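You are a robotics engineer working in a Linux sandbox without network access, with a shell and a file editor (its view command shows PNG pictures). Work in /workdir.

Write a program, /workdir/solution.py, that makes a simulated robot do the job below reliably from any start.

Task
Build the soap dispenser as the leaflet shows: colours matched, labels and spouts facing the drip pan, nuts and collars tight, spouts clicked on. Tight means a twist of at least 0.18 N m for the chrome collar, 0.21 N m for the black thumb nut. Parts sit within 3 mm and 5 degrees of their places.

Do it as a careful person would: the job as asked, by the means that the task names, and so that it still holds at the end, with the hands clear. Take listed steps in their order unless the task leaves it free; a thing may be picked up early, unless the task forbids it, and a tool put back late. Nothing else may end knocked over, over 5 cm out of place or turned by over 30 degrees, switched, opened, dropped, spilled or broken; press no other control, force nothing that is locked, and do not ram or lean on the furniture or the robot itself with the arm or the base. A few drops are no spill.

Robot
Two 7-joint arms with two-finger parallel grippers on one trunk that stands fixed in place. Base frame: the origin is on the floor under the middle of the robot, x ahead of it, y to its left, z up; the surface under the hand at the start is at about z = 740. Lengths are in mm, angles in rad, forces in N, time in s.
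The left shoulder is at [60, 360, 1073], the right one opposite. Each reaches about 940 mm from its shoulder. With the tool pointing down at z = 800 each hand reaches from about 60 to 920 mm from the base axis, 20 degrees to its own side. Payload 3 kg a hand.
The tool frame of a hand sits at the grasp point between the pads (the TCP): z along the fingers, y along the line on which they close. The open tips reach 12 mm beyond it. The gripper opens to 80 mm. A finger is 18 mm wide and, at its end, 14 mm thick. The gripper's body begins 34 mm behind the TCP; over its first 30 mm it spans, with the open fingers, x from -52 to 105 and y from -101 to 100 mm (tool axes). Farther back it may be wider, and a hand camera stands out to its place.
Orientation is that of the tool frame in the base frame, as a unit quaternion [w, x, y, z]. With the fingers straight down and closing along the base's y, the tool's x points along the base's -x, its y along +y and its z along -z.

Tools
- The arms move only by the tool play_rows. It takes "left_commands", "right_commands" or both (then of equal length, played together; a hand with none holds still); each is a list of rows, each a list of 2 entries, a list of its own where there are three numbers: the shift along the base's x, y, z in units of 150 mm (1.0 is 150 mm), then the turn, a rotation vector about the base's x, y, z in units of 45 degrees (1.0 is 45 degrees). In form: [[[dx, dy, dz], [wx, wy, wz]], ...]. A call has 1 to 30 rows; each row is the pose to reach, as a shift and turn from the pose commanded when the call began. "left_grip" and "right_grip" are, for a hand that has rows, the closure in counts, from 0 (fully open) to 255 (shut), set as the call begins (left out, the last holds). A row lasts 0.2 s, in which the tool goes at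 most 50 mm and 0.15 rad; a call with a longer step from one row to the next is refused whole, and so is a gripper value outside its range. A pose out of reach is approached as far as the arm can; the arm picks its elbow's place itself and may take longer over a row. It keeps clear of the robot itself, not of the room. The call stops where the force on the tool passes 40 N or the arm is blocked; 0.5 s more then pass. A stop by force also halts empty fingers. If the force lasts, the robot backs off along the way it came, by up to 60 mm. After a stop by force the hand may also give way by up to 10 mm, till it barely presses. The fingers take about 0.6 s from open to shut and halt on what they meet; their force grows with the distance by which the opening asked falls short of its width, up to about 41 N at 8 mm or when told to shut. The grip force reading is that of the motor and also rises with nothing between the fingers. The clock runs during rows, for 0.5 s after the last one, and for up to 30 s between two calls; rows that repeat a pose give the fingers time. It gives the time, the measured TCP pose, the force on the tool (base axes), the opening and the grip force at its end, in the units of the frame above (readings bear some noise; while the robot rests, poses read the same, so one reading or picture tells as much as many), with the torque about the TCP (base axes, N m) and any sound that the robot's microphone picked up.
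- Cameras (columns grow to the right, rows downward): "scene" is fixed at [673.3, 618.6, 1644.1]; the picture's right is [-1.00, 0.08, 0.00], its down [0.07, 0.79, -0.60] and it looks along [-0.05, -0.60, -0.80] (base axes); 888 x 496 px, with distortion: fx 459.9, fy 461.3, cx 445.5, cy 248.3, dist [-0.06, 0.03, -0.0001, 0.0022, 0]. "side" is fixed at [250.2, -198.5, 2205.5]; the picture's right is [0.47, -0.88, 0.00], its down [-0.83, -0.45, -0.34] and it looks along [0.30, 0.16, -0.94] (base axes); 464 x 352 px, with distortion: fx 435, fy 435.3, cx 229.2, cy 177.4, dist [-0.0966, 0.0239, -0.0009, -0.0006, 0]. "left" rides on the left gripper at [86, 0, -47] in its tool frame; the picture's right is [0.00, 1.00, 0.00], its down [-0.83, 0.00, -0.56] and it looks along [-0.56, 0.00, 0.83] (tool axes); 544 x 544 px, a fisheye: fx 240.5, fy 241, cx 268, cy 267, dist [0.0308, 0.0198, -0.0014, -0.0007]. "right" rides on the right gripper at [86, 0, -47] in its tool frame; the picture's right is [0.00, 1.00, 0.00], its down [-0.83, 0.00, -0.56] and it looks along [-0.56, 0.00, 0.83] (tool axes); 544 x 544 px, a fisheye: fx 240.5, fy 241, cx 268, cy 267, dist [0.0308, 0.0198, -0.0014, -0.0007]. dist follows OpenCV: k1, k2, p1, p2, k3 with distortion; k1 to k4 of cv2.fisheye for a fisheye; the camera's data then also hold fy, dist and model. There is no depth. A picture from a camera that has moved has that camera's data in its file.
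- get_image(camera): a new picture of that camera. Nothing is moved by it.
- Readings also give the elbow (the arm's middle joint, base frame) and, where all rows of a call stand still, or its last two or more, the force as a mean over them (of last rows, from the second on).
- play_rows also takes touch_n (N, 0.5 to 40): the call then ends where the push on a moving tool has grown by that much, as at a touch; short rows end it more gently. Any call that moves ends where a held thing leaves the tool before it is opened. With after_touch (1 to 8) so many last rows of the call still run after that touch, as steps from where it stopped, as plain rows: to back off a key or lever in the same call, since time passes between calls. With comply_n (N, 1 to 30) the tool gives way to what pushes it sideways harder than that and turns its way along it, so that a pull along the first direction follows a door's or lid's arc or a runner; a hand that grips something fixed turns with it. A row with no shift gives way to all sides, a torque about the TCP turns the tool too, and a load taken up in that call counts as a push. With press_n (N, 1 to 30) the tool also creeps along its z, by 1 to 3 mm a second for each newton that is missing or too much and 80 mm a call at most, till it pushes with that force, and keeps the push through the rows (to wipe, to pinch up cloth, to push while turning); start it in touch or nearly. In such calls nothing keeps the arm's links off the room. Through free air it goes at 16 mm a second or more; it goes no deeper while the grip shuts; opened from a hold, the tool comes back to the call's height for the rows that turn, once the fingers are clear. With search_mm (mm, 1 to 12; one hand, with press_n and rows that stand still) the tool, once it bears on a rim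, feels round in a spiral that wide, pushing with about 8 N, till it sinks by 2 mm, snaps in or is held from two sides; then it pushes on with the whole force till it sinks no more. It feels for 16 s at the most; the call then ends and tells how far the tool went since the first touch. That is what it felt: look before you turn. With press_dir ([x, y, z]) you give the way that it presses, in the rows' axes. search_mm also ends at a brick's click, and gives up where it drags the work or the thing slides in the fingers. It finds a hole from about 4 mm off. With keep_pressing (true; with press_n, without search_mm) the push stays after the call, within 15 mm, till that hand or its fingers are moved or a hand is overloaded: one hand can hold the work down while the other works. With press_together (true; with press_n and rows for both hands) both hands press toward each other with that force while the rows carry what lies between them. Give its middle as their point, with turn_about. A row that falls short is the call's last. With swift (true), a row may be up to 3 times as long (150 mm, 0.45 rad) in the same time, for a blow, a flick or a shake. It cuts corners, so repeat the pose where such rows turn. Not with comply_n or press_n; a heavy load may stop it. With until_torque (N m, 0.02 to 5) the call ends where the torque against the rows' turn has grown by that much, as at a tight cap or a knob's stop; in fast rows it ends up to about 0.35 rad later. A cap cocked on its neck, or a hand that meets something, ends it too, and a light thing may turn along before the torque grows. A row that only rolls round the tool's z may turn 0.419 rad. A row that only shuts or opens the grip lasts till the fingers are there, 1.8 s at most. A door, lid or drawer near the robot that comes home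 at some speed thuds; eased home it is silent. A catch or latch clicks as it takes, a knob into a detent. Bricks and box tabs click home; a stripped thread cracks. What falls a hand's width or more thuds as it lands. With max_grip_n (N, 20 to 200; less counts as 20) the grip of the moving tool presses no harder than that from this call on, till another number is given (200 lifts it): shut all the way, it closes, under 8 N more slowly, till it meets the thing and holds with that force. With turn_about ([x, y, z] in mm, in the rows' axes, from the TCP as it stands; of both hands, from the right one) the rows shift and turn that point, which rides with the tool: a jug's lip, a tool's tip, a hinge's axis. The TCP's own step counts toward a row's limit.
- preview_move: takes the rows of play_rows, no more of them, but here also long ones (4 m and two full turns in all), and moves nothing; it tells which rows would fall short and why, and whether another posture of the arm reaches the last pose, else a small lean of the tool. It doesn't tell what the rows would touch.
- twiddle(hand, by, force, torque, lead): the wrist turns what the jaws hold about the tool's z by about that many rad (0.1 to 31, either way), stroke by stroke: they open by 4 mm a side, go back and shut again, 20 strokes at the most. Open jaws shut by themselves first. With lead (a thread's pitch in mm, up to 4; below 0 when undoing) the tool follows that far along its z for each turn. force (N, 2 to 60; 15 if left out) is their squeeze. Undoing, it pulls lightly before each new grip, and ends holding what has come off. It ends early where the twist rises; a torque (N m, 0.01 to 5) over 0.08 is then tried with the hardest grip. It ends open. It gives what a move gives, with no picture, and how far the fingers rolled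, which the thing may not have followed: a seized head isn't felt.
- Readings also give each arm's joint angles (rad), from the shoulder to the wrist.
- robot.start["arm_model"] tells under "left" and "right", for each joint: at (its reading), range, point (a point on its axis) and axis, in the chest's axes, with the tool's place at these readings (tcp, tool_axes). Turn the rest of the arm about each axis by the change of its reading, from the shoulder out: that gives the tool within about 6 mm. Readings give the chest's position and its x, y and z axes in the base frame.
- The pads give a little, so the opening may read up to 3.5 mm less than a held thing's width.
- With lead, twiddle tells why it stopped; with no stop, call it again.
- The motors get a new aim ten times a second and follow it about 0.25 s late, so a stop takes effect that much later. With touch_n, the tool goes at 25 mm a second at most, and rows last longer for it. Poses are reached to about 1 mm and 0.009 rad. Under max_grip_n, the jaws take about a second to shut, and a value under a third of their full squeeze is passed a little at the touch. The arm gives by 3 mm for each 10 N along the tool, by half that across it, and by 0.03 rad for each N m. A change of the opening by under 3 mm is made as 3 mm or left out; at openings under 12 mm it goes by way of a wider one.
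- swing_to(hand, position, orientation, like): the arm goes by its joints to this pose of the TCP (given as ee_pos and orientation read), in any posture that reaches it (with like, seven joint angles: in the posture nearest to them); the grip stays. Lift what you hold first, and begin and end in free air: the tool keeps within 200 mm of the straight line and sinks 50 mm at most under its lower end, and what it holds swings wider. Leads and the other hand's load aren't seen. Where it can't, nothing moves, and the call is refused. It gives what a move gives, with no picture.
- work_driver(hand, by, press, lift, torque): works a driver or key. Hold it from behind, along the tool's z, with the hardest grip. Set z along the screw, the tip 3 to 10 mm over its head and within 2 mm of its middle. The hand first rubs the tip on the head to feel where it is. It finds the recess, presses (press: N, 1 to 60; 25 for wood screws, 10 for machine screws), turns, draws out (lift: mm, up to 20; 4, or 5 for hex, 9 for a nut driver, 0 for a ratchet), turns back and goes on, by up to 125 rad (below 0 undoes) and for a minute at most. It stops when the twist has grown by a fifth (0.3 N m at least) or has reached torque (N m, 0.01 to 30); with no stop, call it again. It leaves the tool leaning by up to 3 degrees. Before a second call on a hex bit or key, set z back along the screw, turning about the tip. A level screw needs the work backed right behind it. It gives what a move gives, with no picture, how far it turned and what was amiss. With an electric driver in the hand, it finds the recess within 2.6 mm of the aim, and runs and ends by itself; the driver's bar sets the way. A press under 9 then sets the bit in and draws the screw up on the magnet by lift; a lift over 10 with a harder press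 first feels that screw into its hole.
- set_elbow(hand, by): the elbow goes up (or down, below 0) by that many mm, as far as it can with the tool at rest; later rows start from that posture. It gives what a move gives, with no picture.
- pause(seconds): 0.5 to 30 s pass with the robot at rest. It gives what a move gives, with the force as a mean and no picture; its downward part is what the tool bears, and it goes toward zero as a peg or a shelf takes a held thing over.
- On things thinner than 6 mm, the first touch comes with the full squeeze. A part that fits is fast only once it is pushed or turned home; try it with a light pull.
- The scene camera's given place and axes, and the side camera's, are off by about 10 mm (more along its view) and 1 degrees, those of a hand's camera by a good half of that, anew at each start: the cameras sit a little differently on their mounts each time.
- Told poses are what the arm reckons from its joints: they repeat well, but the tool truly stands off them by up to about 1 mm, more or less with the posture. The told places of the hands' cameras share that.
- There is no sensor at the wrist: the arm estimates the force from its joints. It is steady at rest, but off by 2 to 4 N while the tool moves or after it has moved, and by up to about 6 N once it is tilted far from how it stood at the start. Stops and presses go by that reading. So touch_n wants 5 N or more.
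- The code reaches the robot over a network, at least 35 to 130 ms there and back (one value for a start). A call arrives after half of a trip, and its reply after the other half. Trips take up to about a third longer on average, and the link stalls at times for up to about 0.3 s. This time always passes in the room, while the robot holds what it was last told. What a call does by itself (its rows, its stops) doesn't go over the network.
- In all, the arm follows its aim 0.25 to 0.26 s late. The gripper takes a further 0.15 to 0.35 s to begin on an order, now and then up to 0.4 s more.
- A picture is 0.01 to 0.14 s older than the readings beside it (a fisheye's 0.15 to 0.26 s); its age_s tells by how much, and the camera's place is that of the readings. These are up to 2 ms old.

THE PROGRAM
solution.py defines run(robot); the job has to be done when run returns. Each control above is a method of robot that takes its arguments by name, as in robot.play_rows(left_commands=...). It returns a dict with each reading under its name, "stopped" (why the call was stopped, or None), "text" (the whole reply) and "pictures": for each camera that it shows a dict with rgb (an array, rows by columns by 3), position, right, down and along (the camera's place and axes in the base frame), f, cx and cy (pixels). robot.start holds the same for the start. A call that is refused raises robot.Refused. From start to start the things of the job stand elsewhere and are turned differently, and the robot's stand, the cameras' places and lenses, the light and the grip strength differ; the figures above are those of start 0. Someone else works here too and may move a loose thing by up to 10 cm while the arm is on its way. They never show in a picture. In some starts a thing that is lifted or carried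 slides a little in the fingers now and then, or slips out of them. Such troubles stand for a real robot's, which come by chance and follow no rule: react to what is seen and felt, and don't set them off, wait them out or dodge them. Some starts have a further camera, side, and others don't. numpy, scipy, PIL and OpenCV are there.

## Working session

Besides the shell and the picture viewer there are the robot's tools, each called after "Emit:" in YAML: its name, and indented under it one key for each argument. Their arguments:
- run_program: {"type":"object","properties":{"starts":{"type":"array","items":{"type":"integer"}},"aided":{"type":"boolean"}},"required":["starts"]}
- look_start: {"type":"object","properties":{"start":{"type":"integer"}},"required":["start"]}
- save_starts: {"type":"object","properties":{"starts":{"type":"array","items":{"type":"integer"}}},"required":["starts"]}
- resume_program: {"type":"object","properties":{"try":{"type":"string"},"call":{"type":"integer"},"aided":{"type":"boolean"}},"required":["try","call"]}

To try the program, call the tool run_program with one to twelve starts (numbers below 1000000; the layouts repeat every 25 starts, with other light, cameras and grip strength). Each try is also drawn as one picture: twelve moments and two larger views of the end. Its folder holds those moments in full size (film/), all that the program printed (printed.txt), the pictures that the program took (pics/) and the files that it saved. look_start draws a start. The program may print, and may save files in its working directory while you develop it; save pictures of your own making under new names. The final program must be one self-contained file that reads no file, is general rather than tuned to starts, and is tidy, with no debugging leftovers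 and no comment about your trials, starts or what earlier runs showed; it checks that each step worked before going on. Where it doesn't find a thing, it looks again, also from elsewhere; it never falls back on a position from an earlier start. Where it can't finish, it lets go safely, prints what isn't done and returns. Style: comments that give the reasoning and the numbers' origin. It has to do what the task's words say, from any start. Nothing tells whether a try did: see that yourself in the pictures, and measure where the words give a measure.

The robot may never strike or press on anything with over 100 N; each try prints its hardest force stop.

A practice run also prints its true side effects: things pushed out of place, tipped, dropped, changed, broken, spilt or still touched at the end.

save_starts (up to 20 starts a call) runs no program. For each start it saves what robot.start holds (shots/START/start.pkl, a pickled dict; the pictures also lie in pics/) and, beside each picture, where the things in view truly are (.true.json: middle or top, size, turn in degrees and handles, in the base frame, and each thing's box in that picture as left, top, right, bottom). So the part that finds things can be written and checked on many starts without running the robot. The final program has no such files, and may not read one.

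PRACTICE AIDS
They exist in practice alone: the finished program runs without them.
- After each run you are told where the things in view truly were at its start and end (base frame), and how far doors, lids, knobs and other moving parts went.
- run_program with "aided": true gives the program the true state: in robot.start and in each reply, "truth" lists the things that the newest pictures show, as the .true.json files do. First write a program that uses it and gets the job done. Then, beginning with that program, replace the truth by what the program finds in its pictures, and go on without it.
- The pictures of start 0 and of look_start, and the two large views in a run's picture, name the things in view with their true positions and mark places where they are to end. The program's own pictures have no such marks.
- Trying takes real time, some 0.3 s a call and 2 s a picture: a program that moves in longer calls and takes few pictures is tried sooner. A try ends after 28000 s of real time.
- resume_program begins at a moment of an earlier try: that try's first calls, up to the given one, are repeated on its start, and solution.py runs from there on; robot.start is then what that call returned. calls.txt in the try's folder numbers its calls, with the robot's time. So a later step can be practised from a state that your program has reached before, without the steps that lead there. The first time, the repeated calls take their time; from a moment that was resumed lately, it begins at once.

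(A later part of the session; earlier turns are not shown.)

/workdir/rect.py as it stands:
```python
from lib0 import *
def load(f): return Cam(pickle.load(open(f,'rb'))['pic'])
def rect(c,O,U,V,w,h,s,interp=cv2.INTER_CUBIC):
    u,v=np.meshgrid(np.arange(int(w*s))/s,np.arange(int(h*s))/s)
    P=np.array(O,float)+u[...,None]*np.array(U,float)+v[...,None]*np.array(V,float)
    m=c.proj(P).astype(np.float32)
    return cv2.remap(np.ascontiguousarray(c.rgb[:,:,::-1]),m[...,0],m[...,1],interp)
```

```bash
cd /workdir && cat src/40_arm.py && cat dev/survey.py
```

```text
# --------------------------------------------------------------------------------------------
# The arms.
# --------------------------------------------------------------------------------------------

DOWN = turn(Y, 180)          # fingers straight down, the camera on the robot's side
ROW_MM, ROW_DEG, ROWS = 48.0, 8.3, 30      # a little under play_rows' 50 mm and 0.15 rad


def tool_at(position, yaw=0.0, pointing=-Z):
    """A tool pose: turned by yaw about the vertical, then leaned to point the given way."""
    return shift(position) @ swing(-Z, pointing) @ turn(Z, yaw) @ DOWN


def leaning(degrees, towards):
    """The direction that leans from straight down by so much, towards the given heading."""
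    a, b = np.radians([degrees, towards])
    return np.array([np.sin(a) * np.cos(b), np.sin(a) * np.sin(b), -np.cos(a)])


def between(A, B, step=ROW_MM, angle=ROW_DEG):
    """Poses on the straight way from A (left out) to B."""
    distance, degrees = apart(A, B)
    n = max(1, int(np.ceil(max(distance / step, degrees / angle))))
    way = np.r_[B[:3, 3] - A[:3, 3], rotation_vector(B @ inverse(A))]
    return [about(A[:3, 3], screw(way * k / n)) @ A for k in range(1, n + 1)]


class Arm:
    """One arm: what it can reach, and its moves. All arms share the latest readings."""

    # From arm_model: shoulder to elbow and elbow to wrist, the wrist's offset from the tool's
    # axis, how far behind the TCP that is, and the forearm's slant against its own joint axis.
    UPPER, FORE, OFFSET, BEHIND, SLANT = 326.6, 392.8, 88.0, 207.0, 12.1

    def __init__(self, robot, readings, name, model):
        self.robot, self.readings, self.name = robot, readings, name
        self.side = 1 if name == "left" else -1
        self.shoulder = np.add(readings["chest position"], model["point"][1])
        self.last_joint = np.array(model["range"][6])

    def read(self, key):
        return self.readings[f"{self.name}_{key}"]

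    @property
    def pose(self):
        w, *v = self.read("orientation")
        return pose(self.read("ee_pos"), Rotation.from_quat([*v, w]).as_matrix())

    @property
    def gap(self):
        return self.read("finger_gap")

    def twist(self, T):
        """The tool's yaw against the arm's own plane, which the last joint has to make up."""
        x, z = T[..., :3, 0], T[..., :3, 2]
        level = x - (x[..., 2:] / (z[..., 2:] - 1)) * (z - Z)
        out = T[..., :3, 3] - self.BEHIND * z - self.shoulder
        degrees = np.degrees(np.arctan2(-level[..., 1], -level[..., 0]) - np.arctan2(out[..., 1], out[..., 0]))
        middle = self.side * np.degrees(self.last_joint.mean())
        return middle + wrap(degrees - middle)

    def posture(self, T):
        """For tool poses: mm of reach to spare, degrees to spare at the wrist, the wrist's place."""
        z = T[..., :3, 2]
        out = T[..., :3, 3] - self.BEHIND * z - self.shoulder
        across = out - z * (out * z).sum(-1, keepdims=True)
        wrist = out - self.OFFSET * unit(across)
        span = np.linalg.norm(wrist, axis=-1)
        spare = self.UPPER + self.FORE - span
        cosine = (span ** 2 + self.FORE ** 2 - self.UPPER ** 2) / (2 * span * self.FORE)
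        forearm = np.degrees(np.arcsin(wrist[..., 2] / span) - np.arccos(np.clip(cosine, -1, 1))) - self.SLANT
        pitch = np.degrees(np.arctan2(z[..., 2], (z * unit(out * [1, 1, 0])).sum(-1)))
        pitch = np.where(pitch > 0, pitch - 360, pitch)
        lean = np.degrees(np.arccos(np.clip(-z[..., 2], -1, 1)))
        # A lean is partly made by the forearm's roll, which uses up some of the last joint's range.
        half = np.degrees(np.ptp(self.last_joint)) / 2
        roll = half - np.abs(self.twist(T) - self.side * np.degrees(self.last_joint.mean())) - 0.3 * lean
        # The sixth joint lets the tool point up to 33 degrees beyond the forearm.
        return spare, np.minimum(roll, 33 - (pitch - forearm)), wrist + self.shoulder

    def reaches(self, T, spare=3.5):
        """Within 15 degrees of a joint's end the arm starts to give up position for turn."""
        length, degrees, _ = self.posture(T)
        return (length >= spare) & (degrees >= 15)

    def sweep(self, A, B):
        """Poses from A (left out) to B through free air: the long way round where the wrist needs
        it, and drawn in towards the shoulder where the straight way is out of reach."""
        twists = self.twist(A), self.twist(B)
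        n = max(1, np.linalg.norm(B[:3, 3] - A[:3, 3]) / ROW_MM, abs(twists[1] - twists[0]) / 20,
                angle_between(A[:3, 2], B[:3, 2]) / 10)
        share = np.linspace(0, 1, 4 * int(np.ceil(n)) + 1)
        wanted = min(12, self.posture(A)[0], self.posture(B)[0])
        fine = [A]
        for s in share[1:-1]:
            T = tool_at(A[:3, 3] * (1 - s) + B[:3, 3] * s, 0, A[:3, 2] * (1 - s) + B[:3, 2] * s)
            T = T @ turn(Z, self.twist(T) - twists[0] * (1 - s) - twists[1] * s)
            lack = wanted - self.posture(T)[0]
            if lack > 0:
                T = shift(unit((self.shoulder - T[:3, 3]) * [1, 1, 0]) * lack * 1.1) @ T
            fine.append(T)
        return self.pace(fine + [B])

    @staticmethod
    def pace(fine):
        """Rows as long as are allowed, evenly along a finely given way."""
        steps = [apart(A, B) for A, B in zip(fine, fine[1:])]
        time = np.cumsum([0] + [max(d / ROW_MM, a / ROW_DEG, 1e-9) for d, a in steps])
        rows = []
        for t in np.linspace(0, time[-1], int(np.ceil(time[-1])) + 1)[1:]:
            k = min(np.searchsorted(time, t), len(time) - 1)
            A, B = fine[k - 1], fine[k]
            way = np.r_[B[:3, 3] - A[:3, 3], rotation_vector(B @ inverse(A))]
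            rows.append(about(A[:3, 3], screw(way * (t - time[k - 1]) / (time[k] - time[k - 1]))) @ A)
        return rows

    def play(self, poses, gap=None, **options):
        """Go through the poses. Returns why the arm stopped, or None."""
        origin, heard = self.pose, []
        for first in range(0, len(poses), ROWS):
            batch = poses[first:first + ROWS]
            rows = [[((T[:3, 3] - origin[:3, 3]) / 150).tolist(),
                     (rotation_vector(T @ inverse(origin)) / (np.pi / 4)).tolist()] for T in batch]
            if gap is not None:
                options[self.name + "_grip"] = int(round(255 * (1 - gap / 80)))
            reply = self.robot.play_rows(**{self.name + "_commands": rows}, **options)
            heard.append(reply.get("heard") or "")
            self.readings.update(reply, heard=" ".join(heard))
            if reply["stopped"]:
                return reply["stopped"]
            origin = batch[-1]
        return None

    def line(self, T, step=ROW_MM, rest=0, **options):
        return self.play(between(self.pose, T, step) + [T] * rest, **options)

    def grip(self, gap):
        return self.play([self.pose], gap=gap)
import pickle
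def run(robot):
    rd=dict(robot.start); arms={h:Arm(robot,rd,h,robot.start['arm_model'][h]) for h in ('left','right')}
    y0=[t for t in robot.start['truth'] if 'bar' in t['name']][0]['centre'][1]
    out=[]
    V=[(-110,130,960,0,0,0),(-70,70,950,-10,22,0),(-100,400,970,20,0,0),(-50,330,970,70,12,90),(-30,330,975,-90,0,0),(-110,130,935,-90,25,-90),(-100,220,945,-140,22,90),(-20,190,985,-180,0,0)]
    def park(a):
        a.play(a.sweep(a.pose,tool_at((470,a.side*430,1020),0)))
    park(arms['right'])
    for h,a in arms.items():
        s=a.side
        for dx,dy,z,yaw,lean,to in V:
            T=tool_at((783+dx,y0+s*dy,z),s*yaw,leaning(lean,s*to))
            while a.posture(T)[0]<12: T=shift(unit((a.shoulder-T[:3,3])*[1,1,0])*5)@T
            r=a.play(a.sweep(a.pose,T)+[T]*2)
            r=robot.get_image(camera=h); out.append(dict(hand=h,pic=dict(r['pictures'][h]),gap=a.gap,pose=a.pose,truth=r.get('truth'),j=a.read('joint angles')))
        park(a)
    pickle.dump(dict(views=out,start={k:v for k,v in robot.start.items()}),open('survey.pkl','wb'))
```

```bash
cd /workdir && cat vis0.py && cat meas1.py && cat meas2.py
```

```text
exec(open('/workdir/src/10_geometry.py').read())
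import pickle,glob
class View:
    def __init__(s,p,fix=np.eye(4)):
        s.told=pose(p['position'],np.array([p['right'],p['down'],p['along']]).T)
        u,_,vt=np.linalg.svd(s.told[:3,:3]); s.told[:3,:3]=u@vt
        s.fix=fix; s.focal=np.array([p['f'],p['fy']]); s.centre=np.array([p['cx'],p['cy']]); s.k=np.array(p['dist'])
        s.rgb=p['rgb']; s.smooth=cv2.GaussianBlur(p['rgb'].astype(np.float32),(0,0),0.6)
        m=np.zeros(s.rgb.shape[:2],np.uint8); cv2.circle(m,(268,267),285,1,-1); m[410:]=0; m[318:,90:200]=0; m[318:,340:480]=0; m[:4]=0;m[:,:4]=0;m[:,-4:]=0
        s.mask=m
    @property
    def T(s): return s.told@s.fix
    def project(s,P):
        c=place(inverse(s.T),P); r=np.hypot(c[...,0],c[...,1])+1e-9; t=np.arctan2(r,c[...,2]); t2=t*t;k=s.k
        return c[...,:2]*(t*(1+t2*(k[0]+t2*(k[1]+t2*(k[2]+t2*k[3]))))/r)[...,None]*s.focal+s.centre
    def rays(s,uv):
        q=(uv-s.centre)/s.focal; td=np.linalg.norm(q,axis=-1)+1e-12; t=td.copy();k=s.k
        for _ in range(8):
            t2=t*t; t=td/(1+t2*(k[0]+t2*(k[1]+t2*(k[2]+t2*k[3]))))
        return np.concatenate([q*(np.sin(t)/td)[...,None],np.cos(t)[...,None]],-1)@s.T[:3,:3].T
def sample(im,uv):
    uv=uv.astype(np.float32); return cv2.remap(im,uv[...,0],uv[...,1],cv2.INTER_LINEAR)
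def match(v,shape,T,reach,others=None):
    eye=v.T[:3,3]; P,Tn,N,outl,idx=shape.contour(T,eye)
    uv=v.project(P); ok=sample(v.mask,uv[None])[0]>0
    S=shape.solids.at(T)
    if others is not None: S=S+others
    ok[ok]=~S.hide(P[ok],eye)
    P,Tn,N,outl,idx,uv=[a[ok] for a in (P,Tn,N,outl,idx,uv)]
    if len(P)==0: return None
    t=unit(v.project(P+.3*Tn)-uv); n=np.stack([-t[:,1],t[:,0]],1)
    o=np.arange(-reach-1,reach+1.01,.5)
    prof=sum(sample(v.smooth,uv[:,None]+n[:,None]*o[:,None]+k*t[:,None]) for k in(-1.5,0,1.5))/3
    g=np.linalg.norm(prof[:,2:]-prof[:,:-2],axis=-1); oo=o[1:-1]
    peak=(g[:,1:-1]>=g[:,2:])&(g[:,1:-1]>g[:,:-2])
    sc=np.where(peak,np.minimum(g[:,1:-1],40)**.7*np.exp(-.5*(oo[1:-1]/(.6*reach))**2),0)
    j=sc.argmax(1)+1;i=np.arange(len(P)); a,b,c=g[i,j-1],g[i,j],g[i,j+1]
    d=oo[j]+.25*(a-c)/np.minimum(a-2*b+c,-1e-6)
    good=(sc.max(1)>0)&(b>3.5); d[~good]=0
    q=uv+n*d[:,None]; m=unit(np.cross(v.rays(q),v.rays(q+t*.5)))
    return dict(idx=idx[good],m=(m@v.T[:3,:3])[good],w=np.minimum(b/15,1)[good],q=q[good],n=len(P),uv=uv)
def LV(n,d='runs/004_start0/'):
    f=glob.glob(d+f'*{n:02d}_[rl].pkl')[0]; v=View(pickle.load(open(f,'rb'))['pic']); v.h=f[-5]; return v
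def allpts(shape,T,eye,idx):
    P,_,_,_,i=shape.contour(T,eye); out=np.full((len(shape.edges),3),np.nan); out[i]=P; return out[idx]
def overlay(v,items,scale=4,pad=12,matches=None,gamma=.6):
    pts=[]
    for sh,T in items:
        m=match(v,sh,T,2)
        if m: pts.append(m['uv'])
    if not pts: return np.zeros((10,10,3),np.uint8)
    uv=np.concatenate(pts); lo=np.maximum(uv.min(0)-pad,0).astype(int); hi=np.minimum(uv.max(0)+pad,543).astype(int)
    im=(255*(v.rgb[lo[1]:hi[1],lo[0]:hi[0],::-1]/255)**gamma).astype(np.uint8); im=cv2.resize(im,None,fx=scale,fy=scale,interpolation=cv2.INTER_CUBIC)
    for p in uv: cv2.circle(im,tuple((((p-lo+.5)*scale-.5)*16).astype(int)),16,(0,0,255),-1,cv2.LINE_AA,4)
    return im
def tile(ims,W=1600):
    rows=[];cur=[]
    for i in ims:
        i=i[:,:W]
        if sum(c.shape[1]+3 for c in cur)+i.shape[1]>W and cur: rows.append(cur);cur=[]
        cur.append(i)
    rows.append(cur); out=[]
    for r in rows:
        h=max(i.shape[0] for i in r); x=np.hstack([cv2.copyMakeBorder(i,0,h-i.shape[0]+3,0,3,0) for i in r]); out.append(cv2.copyMakeBorder(x,0,0,0,max(0,W+3-x.shape[1]),0)[:,:W+3])
    return np.vstack(out)
def bundle(views,objs,he,free_he=(),reaches=(5,4,3,2.5,2,2,1.5,1.5),verbose=True):
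    """objs: dict(build,dims,free,T,dof,views). Fits dims, poses, hand-eye."""
    for reach in reaches:
        for v in views.values(): v.fix=he[v.h]
        M=[]
        for k,o in enumerate(objs):
            sh=o['build'](**o['dims'])
            for n in o['views']:
                m=match(views[n],sh,o['T'],reach)
                if m and len(m['idx']): M.append((k,n,m))
        keys=[('he',h,i) for h in free_he for i in range(6)]+[('T',k,i) for k,o in enumerate(objs) for i in o['dof']]+[('d',k,n) for k,o in enumerate(objs) for n in o['free']]
        def state(x):
            hs={h:np.zeros(6) for h in he}; ts=[np.zeros(6) for o in objs]; ds=[dict(o['dims']) for o in objs]
            for (a,k,i),val in zip(keys,x):
                if a=='he': hs[k][i]=val*(1 if i<3 else .01)
                elif a=='T': ts[k][i]=val*(1 if i<3 else .01)
                else: ds[k][i]+=val
            return {h:he[h]@screw(hs[h]) for h in he},[about(o['T'][:3,3],screw(t))@o['T'] for o,t in zip(objs,ts)],ds
        cache={}
        def res(x):
            H,Ts,ds=state(x); out=[]
            for k,n,m in M:
                key=(k,tuple(ds[k].values()))
                if key not in cache: cache[key]=objs[k]['build'](**ds[k])
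                C=views[n].told@H[views[n].h]; P=allpts(cache[key],Ts[k],C[:3,3],m['idx'])
                out.append(np.nan_to_num((unit(place(inverse(C),P))*m['m']).sum(1)*240))
            return np.concatenate(out)
        x=np.zeros(len(keys)); r=res(x); J=np.stack([(res(np.eye(len(x))[i]*1e-4)-r)/1e-4 for i in range(len(x))],1); J[abs(J)>50]=0
        w0=np.concatenate([m['w'] for _,_,m in M])
        for _ in range(6):
            e=r+J@x; w=w0/(1+(e/(reach*.25))**2)**2; Hs=J.T@(J*w[:,None])+np.eye(len(x))*.3; x=-np.linalg.solve(Hs,J.T@(w*r))
        H,Ts,ds=state(x); he.update(H)
        for o,T,d in zip(objs,Ts,ds): o['T']=T;o['dims']=d
    for v in views.values(): v.fix=he[v.h]
    if verbose:
        print('median',np.median(abs(e)).round(2),len(e))
        for h in free_he: print('he',h,he[h][:3,3].round(2),np.degrees(rotation_vector(he[h])).round(2))
        for o in objs: print(o['build'].__name__,o['T'][:3,3].round(2),np.degrees(rotation_vector(o['T'])).round(2),{k:round(float(o['dims'][k]),2) for k in o['free']})
from vis0 import *
he={h:screw(np.load(f'he0_{h}.npy')) for h in 'rl'}
V={n:LV(n) for n in range(33)}
def base(x0,x1,w,t,fil,py,pr,ph,sr,sh,pitch,pin,pout,pz):
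    s=Shape(5); s.box((x0,-w,-t),(x1,w,0),fil,crease=False)
    for y in(-py,py):
        s.spacing=4; s.cylinder(pr,0,ph,centre=(0,y),ends=(1,)); s.spacing=2; s.cylinder(sr,ph,sh,.5,centre=(0,y),ends=(1,))
    s.spacing=5
    for y in(-pitch,0,pitch):
        for k in range(4):
            F=shift(0,y,0)@turn(Z,90*k); s.block((pin,-pout,0),(pout,pout,pz),frame=F)
            s.line(*place(F,[(pin,-pin,pz),(pin,pin,pz)]),-F[:3,0],Z); s.line(*place(F,[(pout,-pout,pz),(pout,pout,pz)]),F[:3,0],Z)
            s.line(*place(F,[(pin,-pin,0),(pin,pin,0)]),-F[:3,0],-F[:3,0]+Z*.01)
    return s
def mat(a,b,t):
    s=Shape(8); s.box((-a,-b,-t),(a,b,0),0,foot=False); return s
def bar(a,b,t,pitch,hr,py,sr,fil):
    s=Shape(4); s.box((-a,-b,0),(a,b,t),fil); s.spacing=2.5
    for y in(-pitch,0,pitch): s.ring(hr,t,1,-1,centre=(0,y))
    for y in(-py,py): s.ring(sr,t,1,-1,centre=(0,y))
    return s
def pan(a,b,h,a0,b0,wall):
    s=Shape(4); s.block((-a0,-b0,0),(a0,b0,h-1))
    for k,(u,v,u0,v0) in enumerate([(a,b,a0,b0),(b,a,b0,a0)]*2):
        F=turn(Z,90*k); o=F[:3,0]; nn=unit(o*h-Z*(u-u0))
        s.line(*place(F,[(u,-v+5,h),(u,v-5,h)]),nn,Z); s.line(*place(F,[(u0,-v0+5,0),(u0,v0-5,0)]),nn,-Z)
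        s.line(*place(F,[(u-wall,-v+5,h),(u-wall,v-5,h)]),-o,Z)
    return s
O=[dict(build=base,dims=dict(x0=-101,x1=31,w=145,t=10,fil=1,py=129,pr=8,ph=92,sr=4,sh=110,pitch=68,pin=25,pout=27.5,pz=16),free='x0 x1 w py pr ph sr sh pitch pin pout pz'.split(),T=shift(783,-60,757),dof=[0,1,2,5],views=list(range(8))+[8,9,11,12,19,22,25]),
 dict(build=mat,dims=dict(a=155,b=390,t=8),free=['a','b'],T=shift(742,-57,748),dof=[0,1,2,5],views=list(range(33))),
 dict(build=bar,dims=dict(a=21,b=145,t=5,pitch=68,hr=13.5,py=129,sr=5,fil=.3),free='a b pitch hr py sr'.split(),T=shift(871,-60,760),dof=[0,1,2,5],views=list(range(11))+[22]),
 dict(build=pan,dims=dict(a=23.5,b=95,h=14,a0=22,b0=93.5,wall=2.5),free='a b a0 b0 wall'.split(),T=shift(623,-60,748),dof=[0,1,2,5],views=[0,1,2,3,4,5,19,20,21,22]),
]
for v in V.values(): v.fix=he[v.h]
bundle(V,O,he,'rl',(6,6,5,4,4,3,2.5,2,2,1.5,1.5))
pickle.dump(he,open('he0.pkl','wb'))
it=[(o['build'](**o['dims']),o['T']) for o in O]
cv2.imwrite('v/a.png',tile([overlay(V[n],[it[0],it[2],it[3]],3,gamma=.45) for n in (4,6)]))
from vis0 import *
he=pickle.load(open('he0.pkl','rb'))
V={n:LV(n) for n in range(33)}
for v in V.values(): v.fix=he[v.h]
def pan(a,b,h,fil):
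    s=Shape(4); s.box((-a,-b,0),(a,b,h),fil,crease=False); return s
def grid(a,b,h,bw,tw,tl,th,eb):
    s=Shape(4)
    for k in range(5):
        c=-a+bw/2+k*(2*a-bw)/4; s.box((c-bw/2,-b+eb,0),(c+bw/2,b-eb,h),foot=k in(0,4))
    s.spacing=2
    s.box((-a,-b,0),(a,-b+eb,h));s.box((-a,b-eb,0),(a,b,h)); s.box((-tw,-tl,h),(tw,tl,th),foot=False)
    return s
def flask(a,h,fil,nr,nh,ir,lw,l0,l1):
    s=Shape(3); s.box((-a,-a,0),(a,a,h),fil,crease=False); s.spacing=2; s.cylinder(nr,h,nh,.7,ends=(1,)); s.ring(ir,nh,1,-1)
    c=[(-a-.01,-lw,l0),(-a-.01,lw,l0),(-a-.01,lw,l1),(-a-.01,-lw,l1)]
    for i in range(4): s.line(c[i],c[(i+1)%4],-X,-X)
    return s
def tile_(a,b,h):
    s=Shape(2); s.box((-a,-b,0),(a,b,h),.5,crease=False,foot=False); s.block((-5,-25,0),(5,25,8)); return s
def spout(r,h,fil,aw,at,al,az,ang,hr):
    s=Shape(2); s.cylinder(r,0,h,fil); s.ring(hr,0,-1,-1)
    s.box((-al,-aw,-at),(0,aw,at),.5,shift(0,0,az)@turn(Y,-ang)); return s
def collar(r,h,hr):
    s=Shape(2); s.cylinder(r,0,h,0,ends=(1,),sides=False); s.ring(hr,h,1,-1); return s
def nut(r,h,hr):
    s=Shape(2); s.cylinder(r,0,h,.5); s.ring(hr,h,1,-1); return s
def pump(sr,sh,hr,hh,fr,fh,br,bh,tr):
    s=Shape(1.5); s.cylinder(sr,hh,sh,.5,ends=(1,)); s.cylinder(hr,fh,hh,.5,ends=(1,)); s.cylinder(fr,0,fh,.3); s.block((-15,-90,-5),(15,90,-.1)); s.spacing=3; s.cylinder(br,-bh,-6,ends=()); s.cylinder(tr,-90,-32,ends=(-1,)); return s
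def rack(a,b,h,t):
    s=Shape(4); s.box((-a,-b,h-t),(a,b,h)); s.box((-a,-b,0),(a,-b+t,h-t));s.box((-a,b-t,0),(a,b,h-t)); return s
fd=dict(a=24,h=91,fil=4,nr=12,nh=111,ir=8.5,lw=15,l0=25,l1=68)
sd=dict(r=12,h=23,fil=1,aw=3.5,at=3,al=58,az=20,ang=8,hr=4.5)
O=[dict(build=pan,dims=dict(a=23.5,b=95,h=14,fil=1),free='a b h'.split(),T=shift(623,-60,748),dof=[0,1,2,5],views=[0,1,2,3,4,5,19,20,21,22]),
 dict(build=grid,dims=dict(a=19.5,b=91,h=7,bw=3,tw=2,tl=12,th=20,eb=4),free='a b h bw tw tl th eb'.split(),T=shift(673.5,-449,747.5)@turn(Z,1),dof=[0,1,2,5],views=[11,13,14,15,16,17,18]),
 dict(build=flask,dims=dict(fd),free=list(fd),T=shift(853,295,748),dof=[0,1,2,5],views=[22,23,24,25]),
 dict(build=flask,dims=dict(fd),free=list(fd),T=shift(791,227,748)@turn(Z,-24),dof=[0,1,2,5],views=[22,23,24,25]),
 dict(build=flask,dims=dict(fd),free=list(fd)[:6],T=shift(785,141,748)@turn(Z,172),dof=[0,1,2,5],views=[0,4,6,22,23,25]),
 dict(build=tile_,dims=dict(a=2,b=22,h=28),free=['a','b'],T=shift(628,215,748),dof=[0,1,2,4,5],views=[26,27,28,29,31,32]),
 dict(build=spout,dims=dict(sd),free=list(sd)[:-1],T=shift(735,-258,748)@turn(Z,33),dof=[0,1,2,5],views=[2,6,7,8,11,12,13,14]),
 dict(build=spout,dims=dict(sd),free=list(sd),T=shift(582,-402,752)@turn(Z,-104)@turn(Y,-10)@turn(X,90),dof=range(6),views=[13,14,15,16,17,18]),
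 dict(build=collar,dims=dict(r=16,h=18,hr=7.5),free=['r','hr'],T=shift(602,357,740),dof=[0,1,2],views=[22,26,27,29,30,31]),
 dict(build=collar,dims=dict(r=16,h=18,hr=7.5),free=['r','hr'],T=shift(771,309,748),dof=[0,1,2],views=[22,23,24,25,31]),
 dict(build=nut,dims=dict(r=13,h=14,hr=4),free=['r','h','hr'],T=shift(664,186,748),dof=[0,1,2],views=[22,25,26,27,28,29,31,32]),
 dict(build=pump,dims=dict(sr=4,sh=31,hr=7,hh=11,fr=12,fh=2,br=7.5,bh=26,tr=2.5),free='sr sh hr hh fr fh br tr'.split(),T=shift(858,-345,842),dof=[0,1,2],views=[7,8,9,10]),
 dict(build=rack,dims=dict(a=17,b=82,h=94,t=4),free='a b h t'.split(),T=shift(858,-345,748),dof=[0,1],views=[0,1,7,8,9,10,12]),
]
bundle(V,O,he,'',(6,6,5,4,4,3,2.5,2,2,1.5,1.5))
it=[(o['build'](**o['dims']),o['T']) for o in O]
cv2.imwrite('v/a.png',tile([overlay(V[n],[it[k]],s) for k,n,s in [(0,19,2),(1,13,3),(2,24,2.5),(3,23,3),(5,27,3),(6,12,4),(7,16,3),(7,18,3),(8,30,4),(10,32,4),(11,9,3),(12,9,2)]]))
```

View /workdir/start0/pics/000_scene.png

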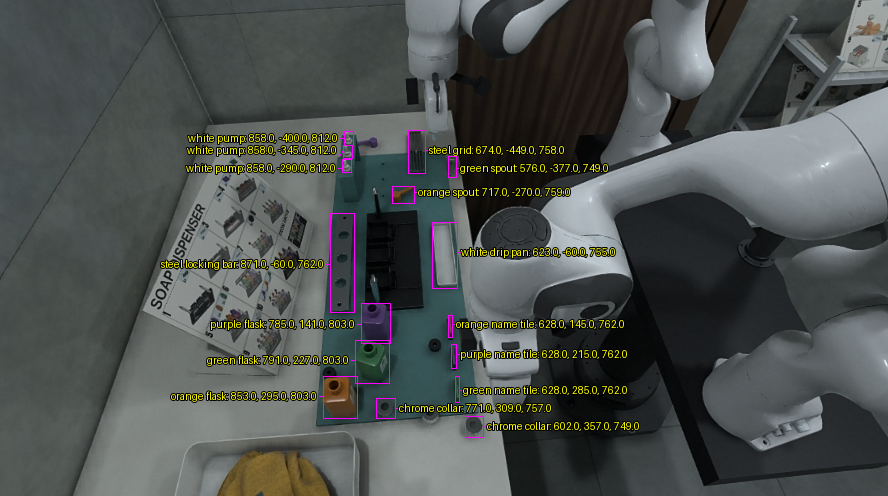

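```bash
cd /workdir && cat sheet.py tr.py && cat > dev/sv.py <<'E'
import pickle,glob,numpy as np,cv2,sys
def survey(i):
    f=glob.glob(f'/workdir/runs/01[345]_start{i}/survey.pkl')[0]; return pickle.load(open(f,'rb'))
if __name__=='__main__':
    d=survey(int(sys.argv[1])); ims=[(255*(v['pic']['rgb'][:420,:,::-1]/255)**.7).astype(np.uint8) for v in d['views']]
    for k,im in enumerate(ims): cv2.putText(im,str(k),(5,25),0,.8,(0,0,255),2)
    a=np.vstack([np.hstack(ims[r*4:r*4+4]) for r in range(4)]); cv2.imwrite('/workdir/v/a.png',cv2.resize(a,None,fx=.85,fy=.85,interpolation=cv2.INTER_AREA))
    print({k:(type(v).__name__) for k,v in d['start'].items()}); print(d['views'][0]['pic'].keys()); print(d['start']['pictures']['scene'].keys())
E
python dev/sv.py 3
```

```text
import sys,glob,os
from rect import *
def sheet(files,out,cols=3,gain=1.0,gamma=0.7,crop=None,scale=1):
    ims=[]
    for f in files:
        im=cv2.imread(f) if f.endswith('png') else load(f).rgb[:,:,::-1].copy()
        if crop: im=im[crop[1]:crop[3],crop[0]:crop[2]]
        im=(255*np.clip(im/255*gain,0,1)**gamma).astype(np.uint8)
        if scale!=1: im=cv2.resize(im,None,fx=scale,fy=scale,interpolation=cv2.INTER_CUBIC)
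        cv2.putText(im,os.path.basename(f)[:-4],(5,20),0,0.6,(0,255,255),2); ims.append(im)
    while len(ims)%cols: ims.append(ims[0]*0)
    cv2.imwrite(out,np.vstack([np.hstack(ims[i:i+cols]) for i in range(0,len(ims),cols)]))
import json,glob,pickle,numpy as np
def truth(i):
    d={}
    for f in glob.glob(f'shots/{i}/pics/*.true.json'):
        for t in json.load(open(f))['things']:
            d[(t['name'],tuple(t['centre']))]=t
    return sorted(d.values(),key=lambda t:t['name'])
if __name__=='__main__':
  names=set()
  for i in range(25):
    T=truth(i)
    s=pickle.load(open(f'shots/{i}/start.pkl','rb'))
    bar=[t for t in T if 'bar' in t['name']]
    print(i,list(s['pictures']),s['left_ee_pos'],s['right_ee_pos'],'bar',[(b['centre'],b['yaw']) for b in bar],len(T),'tilted:',[(t['name'],t['tilt'],t['centre'][2]) for t in T if t['tilt']>0])
    names|={(t['name'],tuple(t['size'])) for t in T}
  print(sorted(names))
{'stopped': 'NoneType', 'text': 'str', 't': 'float', 'left_ee_pos': 'list', 'left_orientation': 'list', 'left_wrist_force': 'list', 'left_ft_torque': 'list', 'left_finger_gap': 'float', 'left_finger_force': 'float', 'left_joint angles': 'list', 'left_elbow': 'list', 'right_ee_pos': 'list', 'right_orientation': 'list', 'right_wrist_force': 'list', 'right_ft_torque': 'list', 'right_finger_gap': 'float', 'right_finger_force': 'float', 'right_joint angles': 'list', 'right_elbow': 'list', 'chest position': 'list', 'chest axes': 'list', 'truth': 'list', 'pictures': 'dict', 'arm_model': 'dict'}
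dict_keys(['position', 'right', 'down', 'along', 'f', 'cx', 'cy', 'fy', 'dist', 'model', 'age_s', 'rgb'])
dict_keys(['position', 'right', 'down', 'along', 'f', 'cx', 'cy', 'fy', 'dist', 'model', 'age_s', 'rgb'])
```

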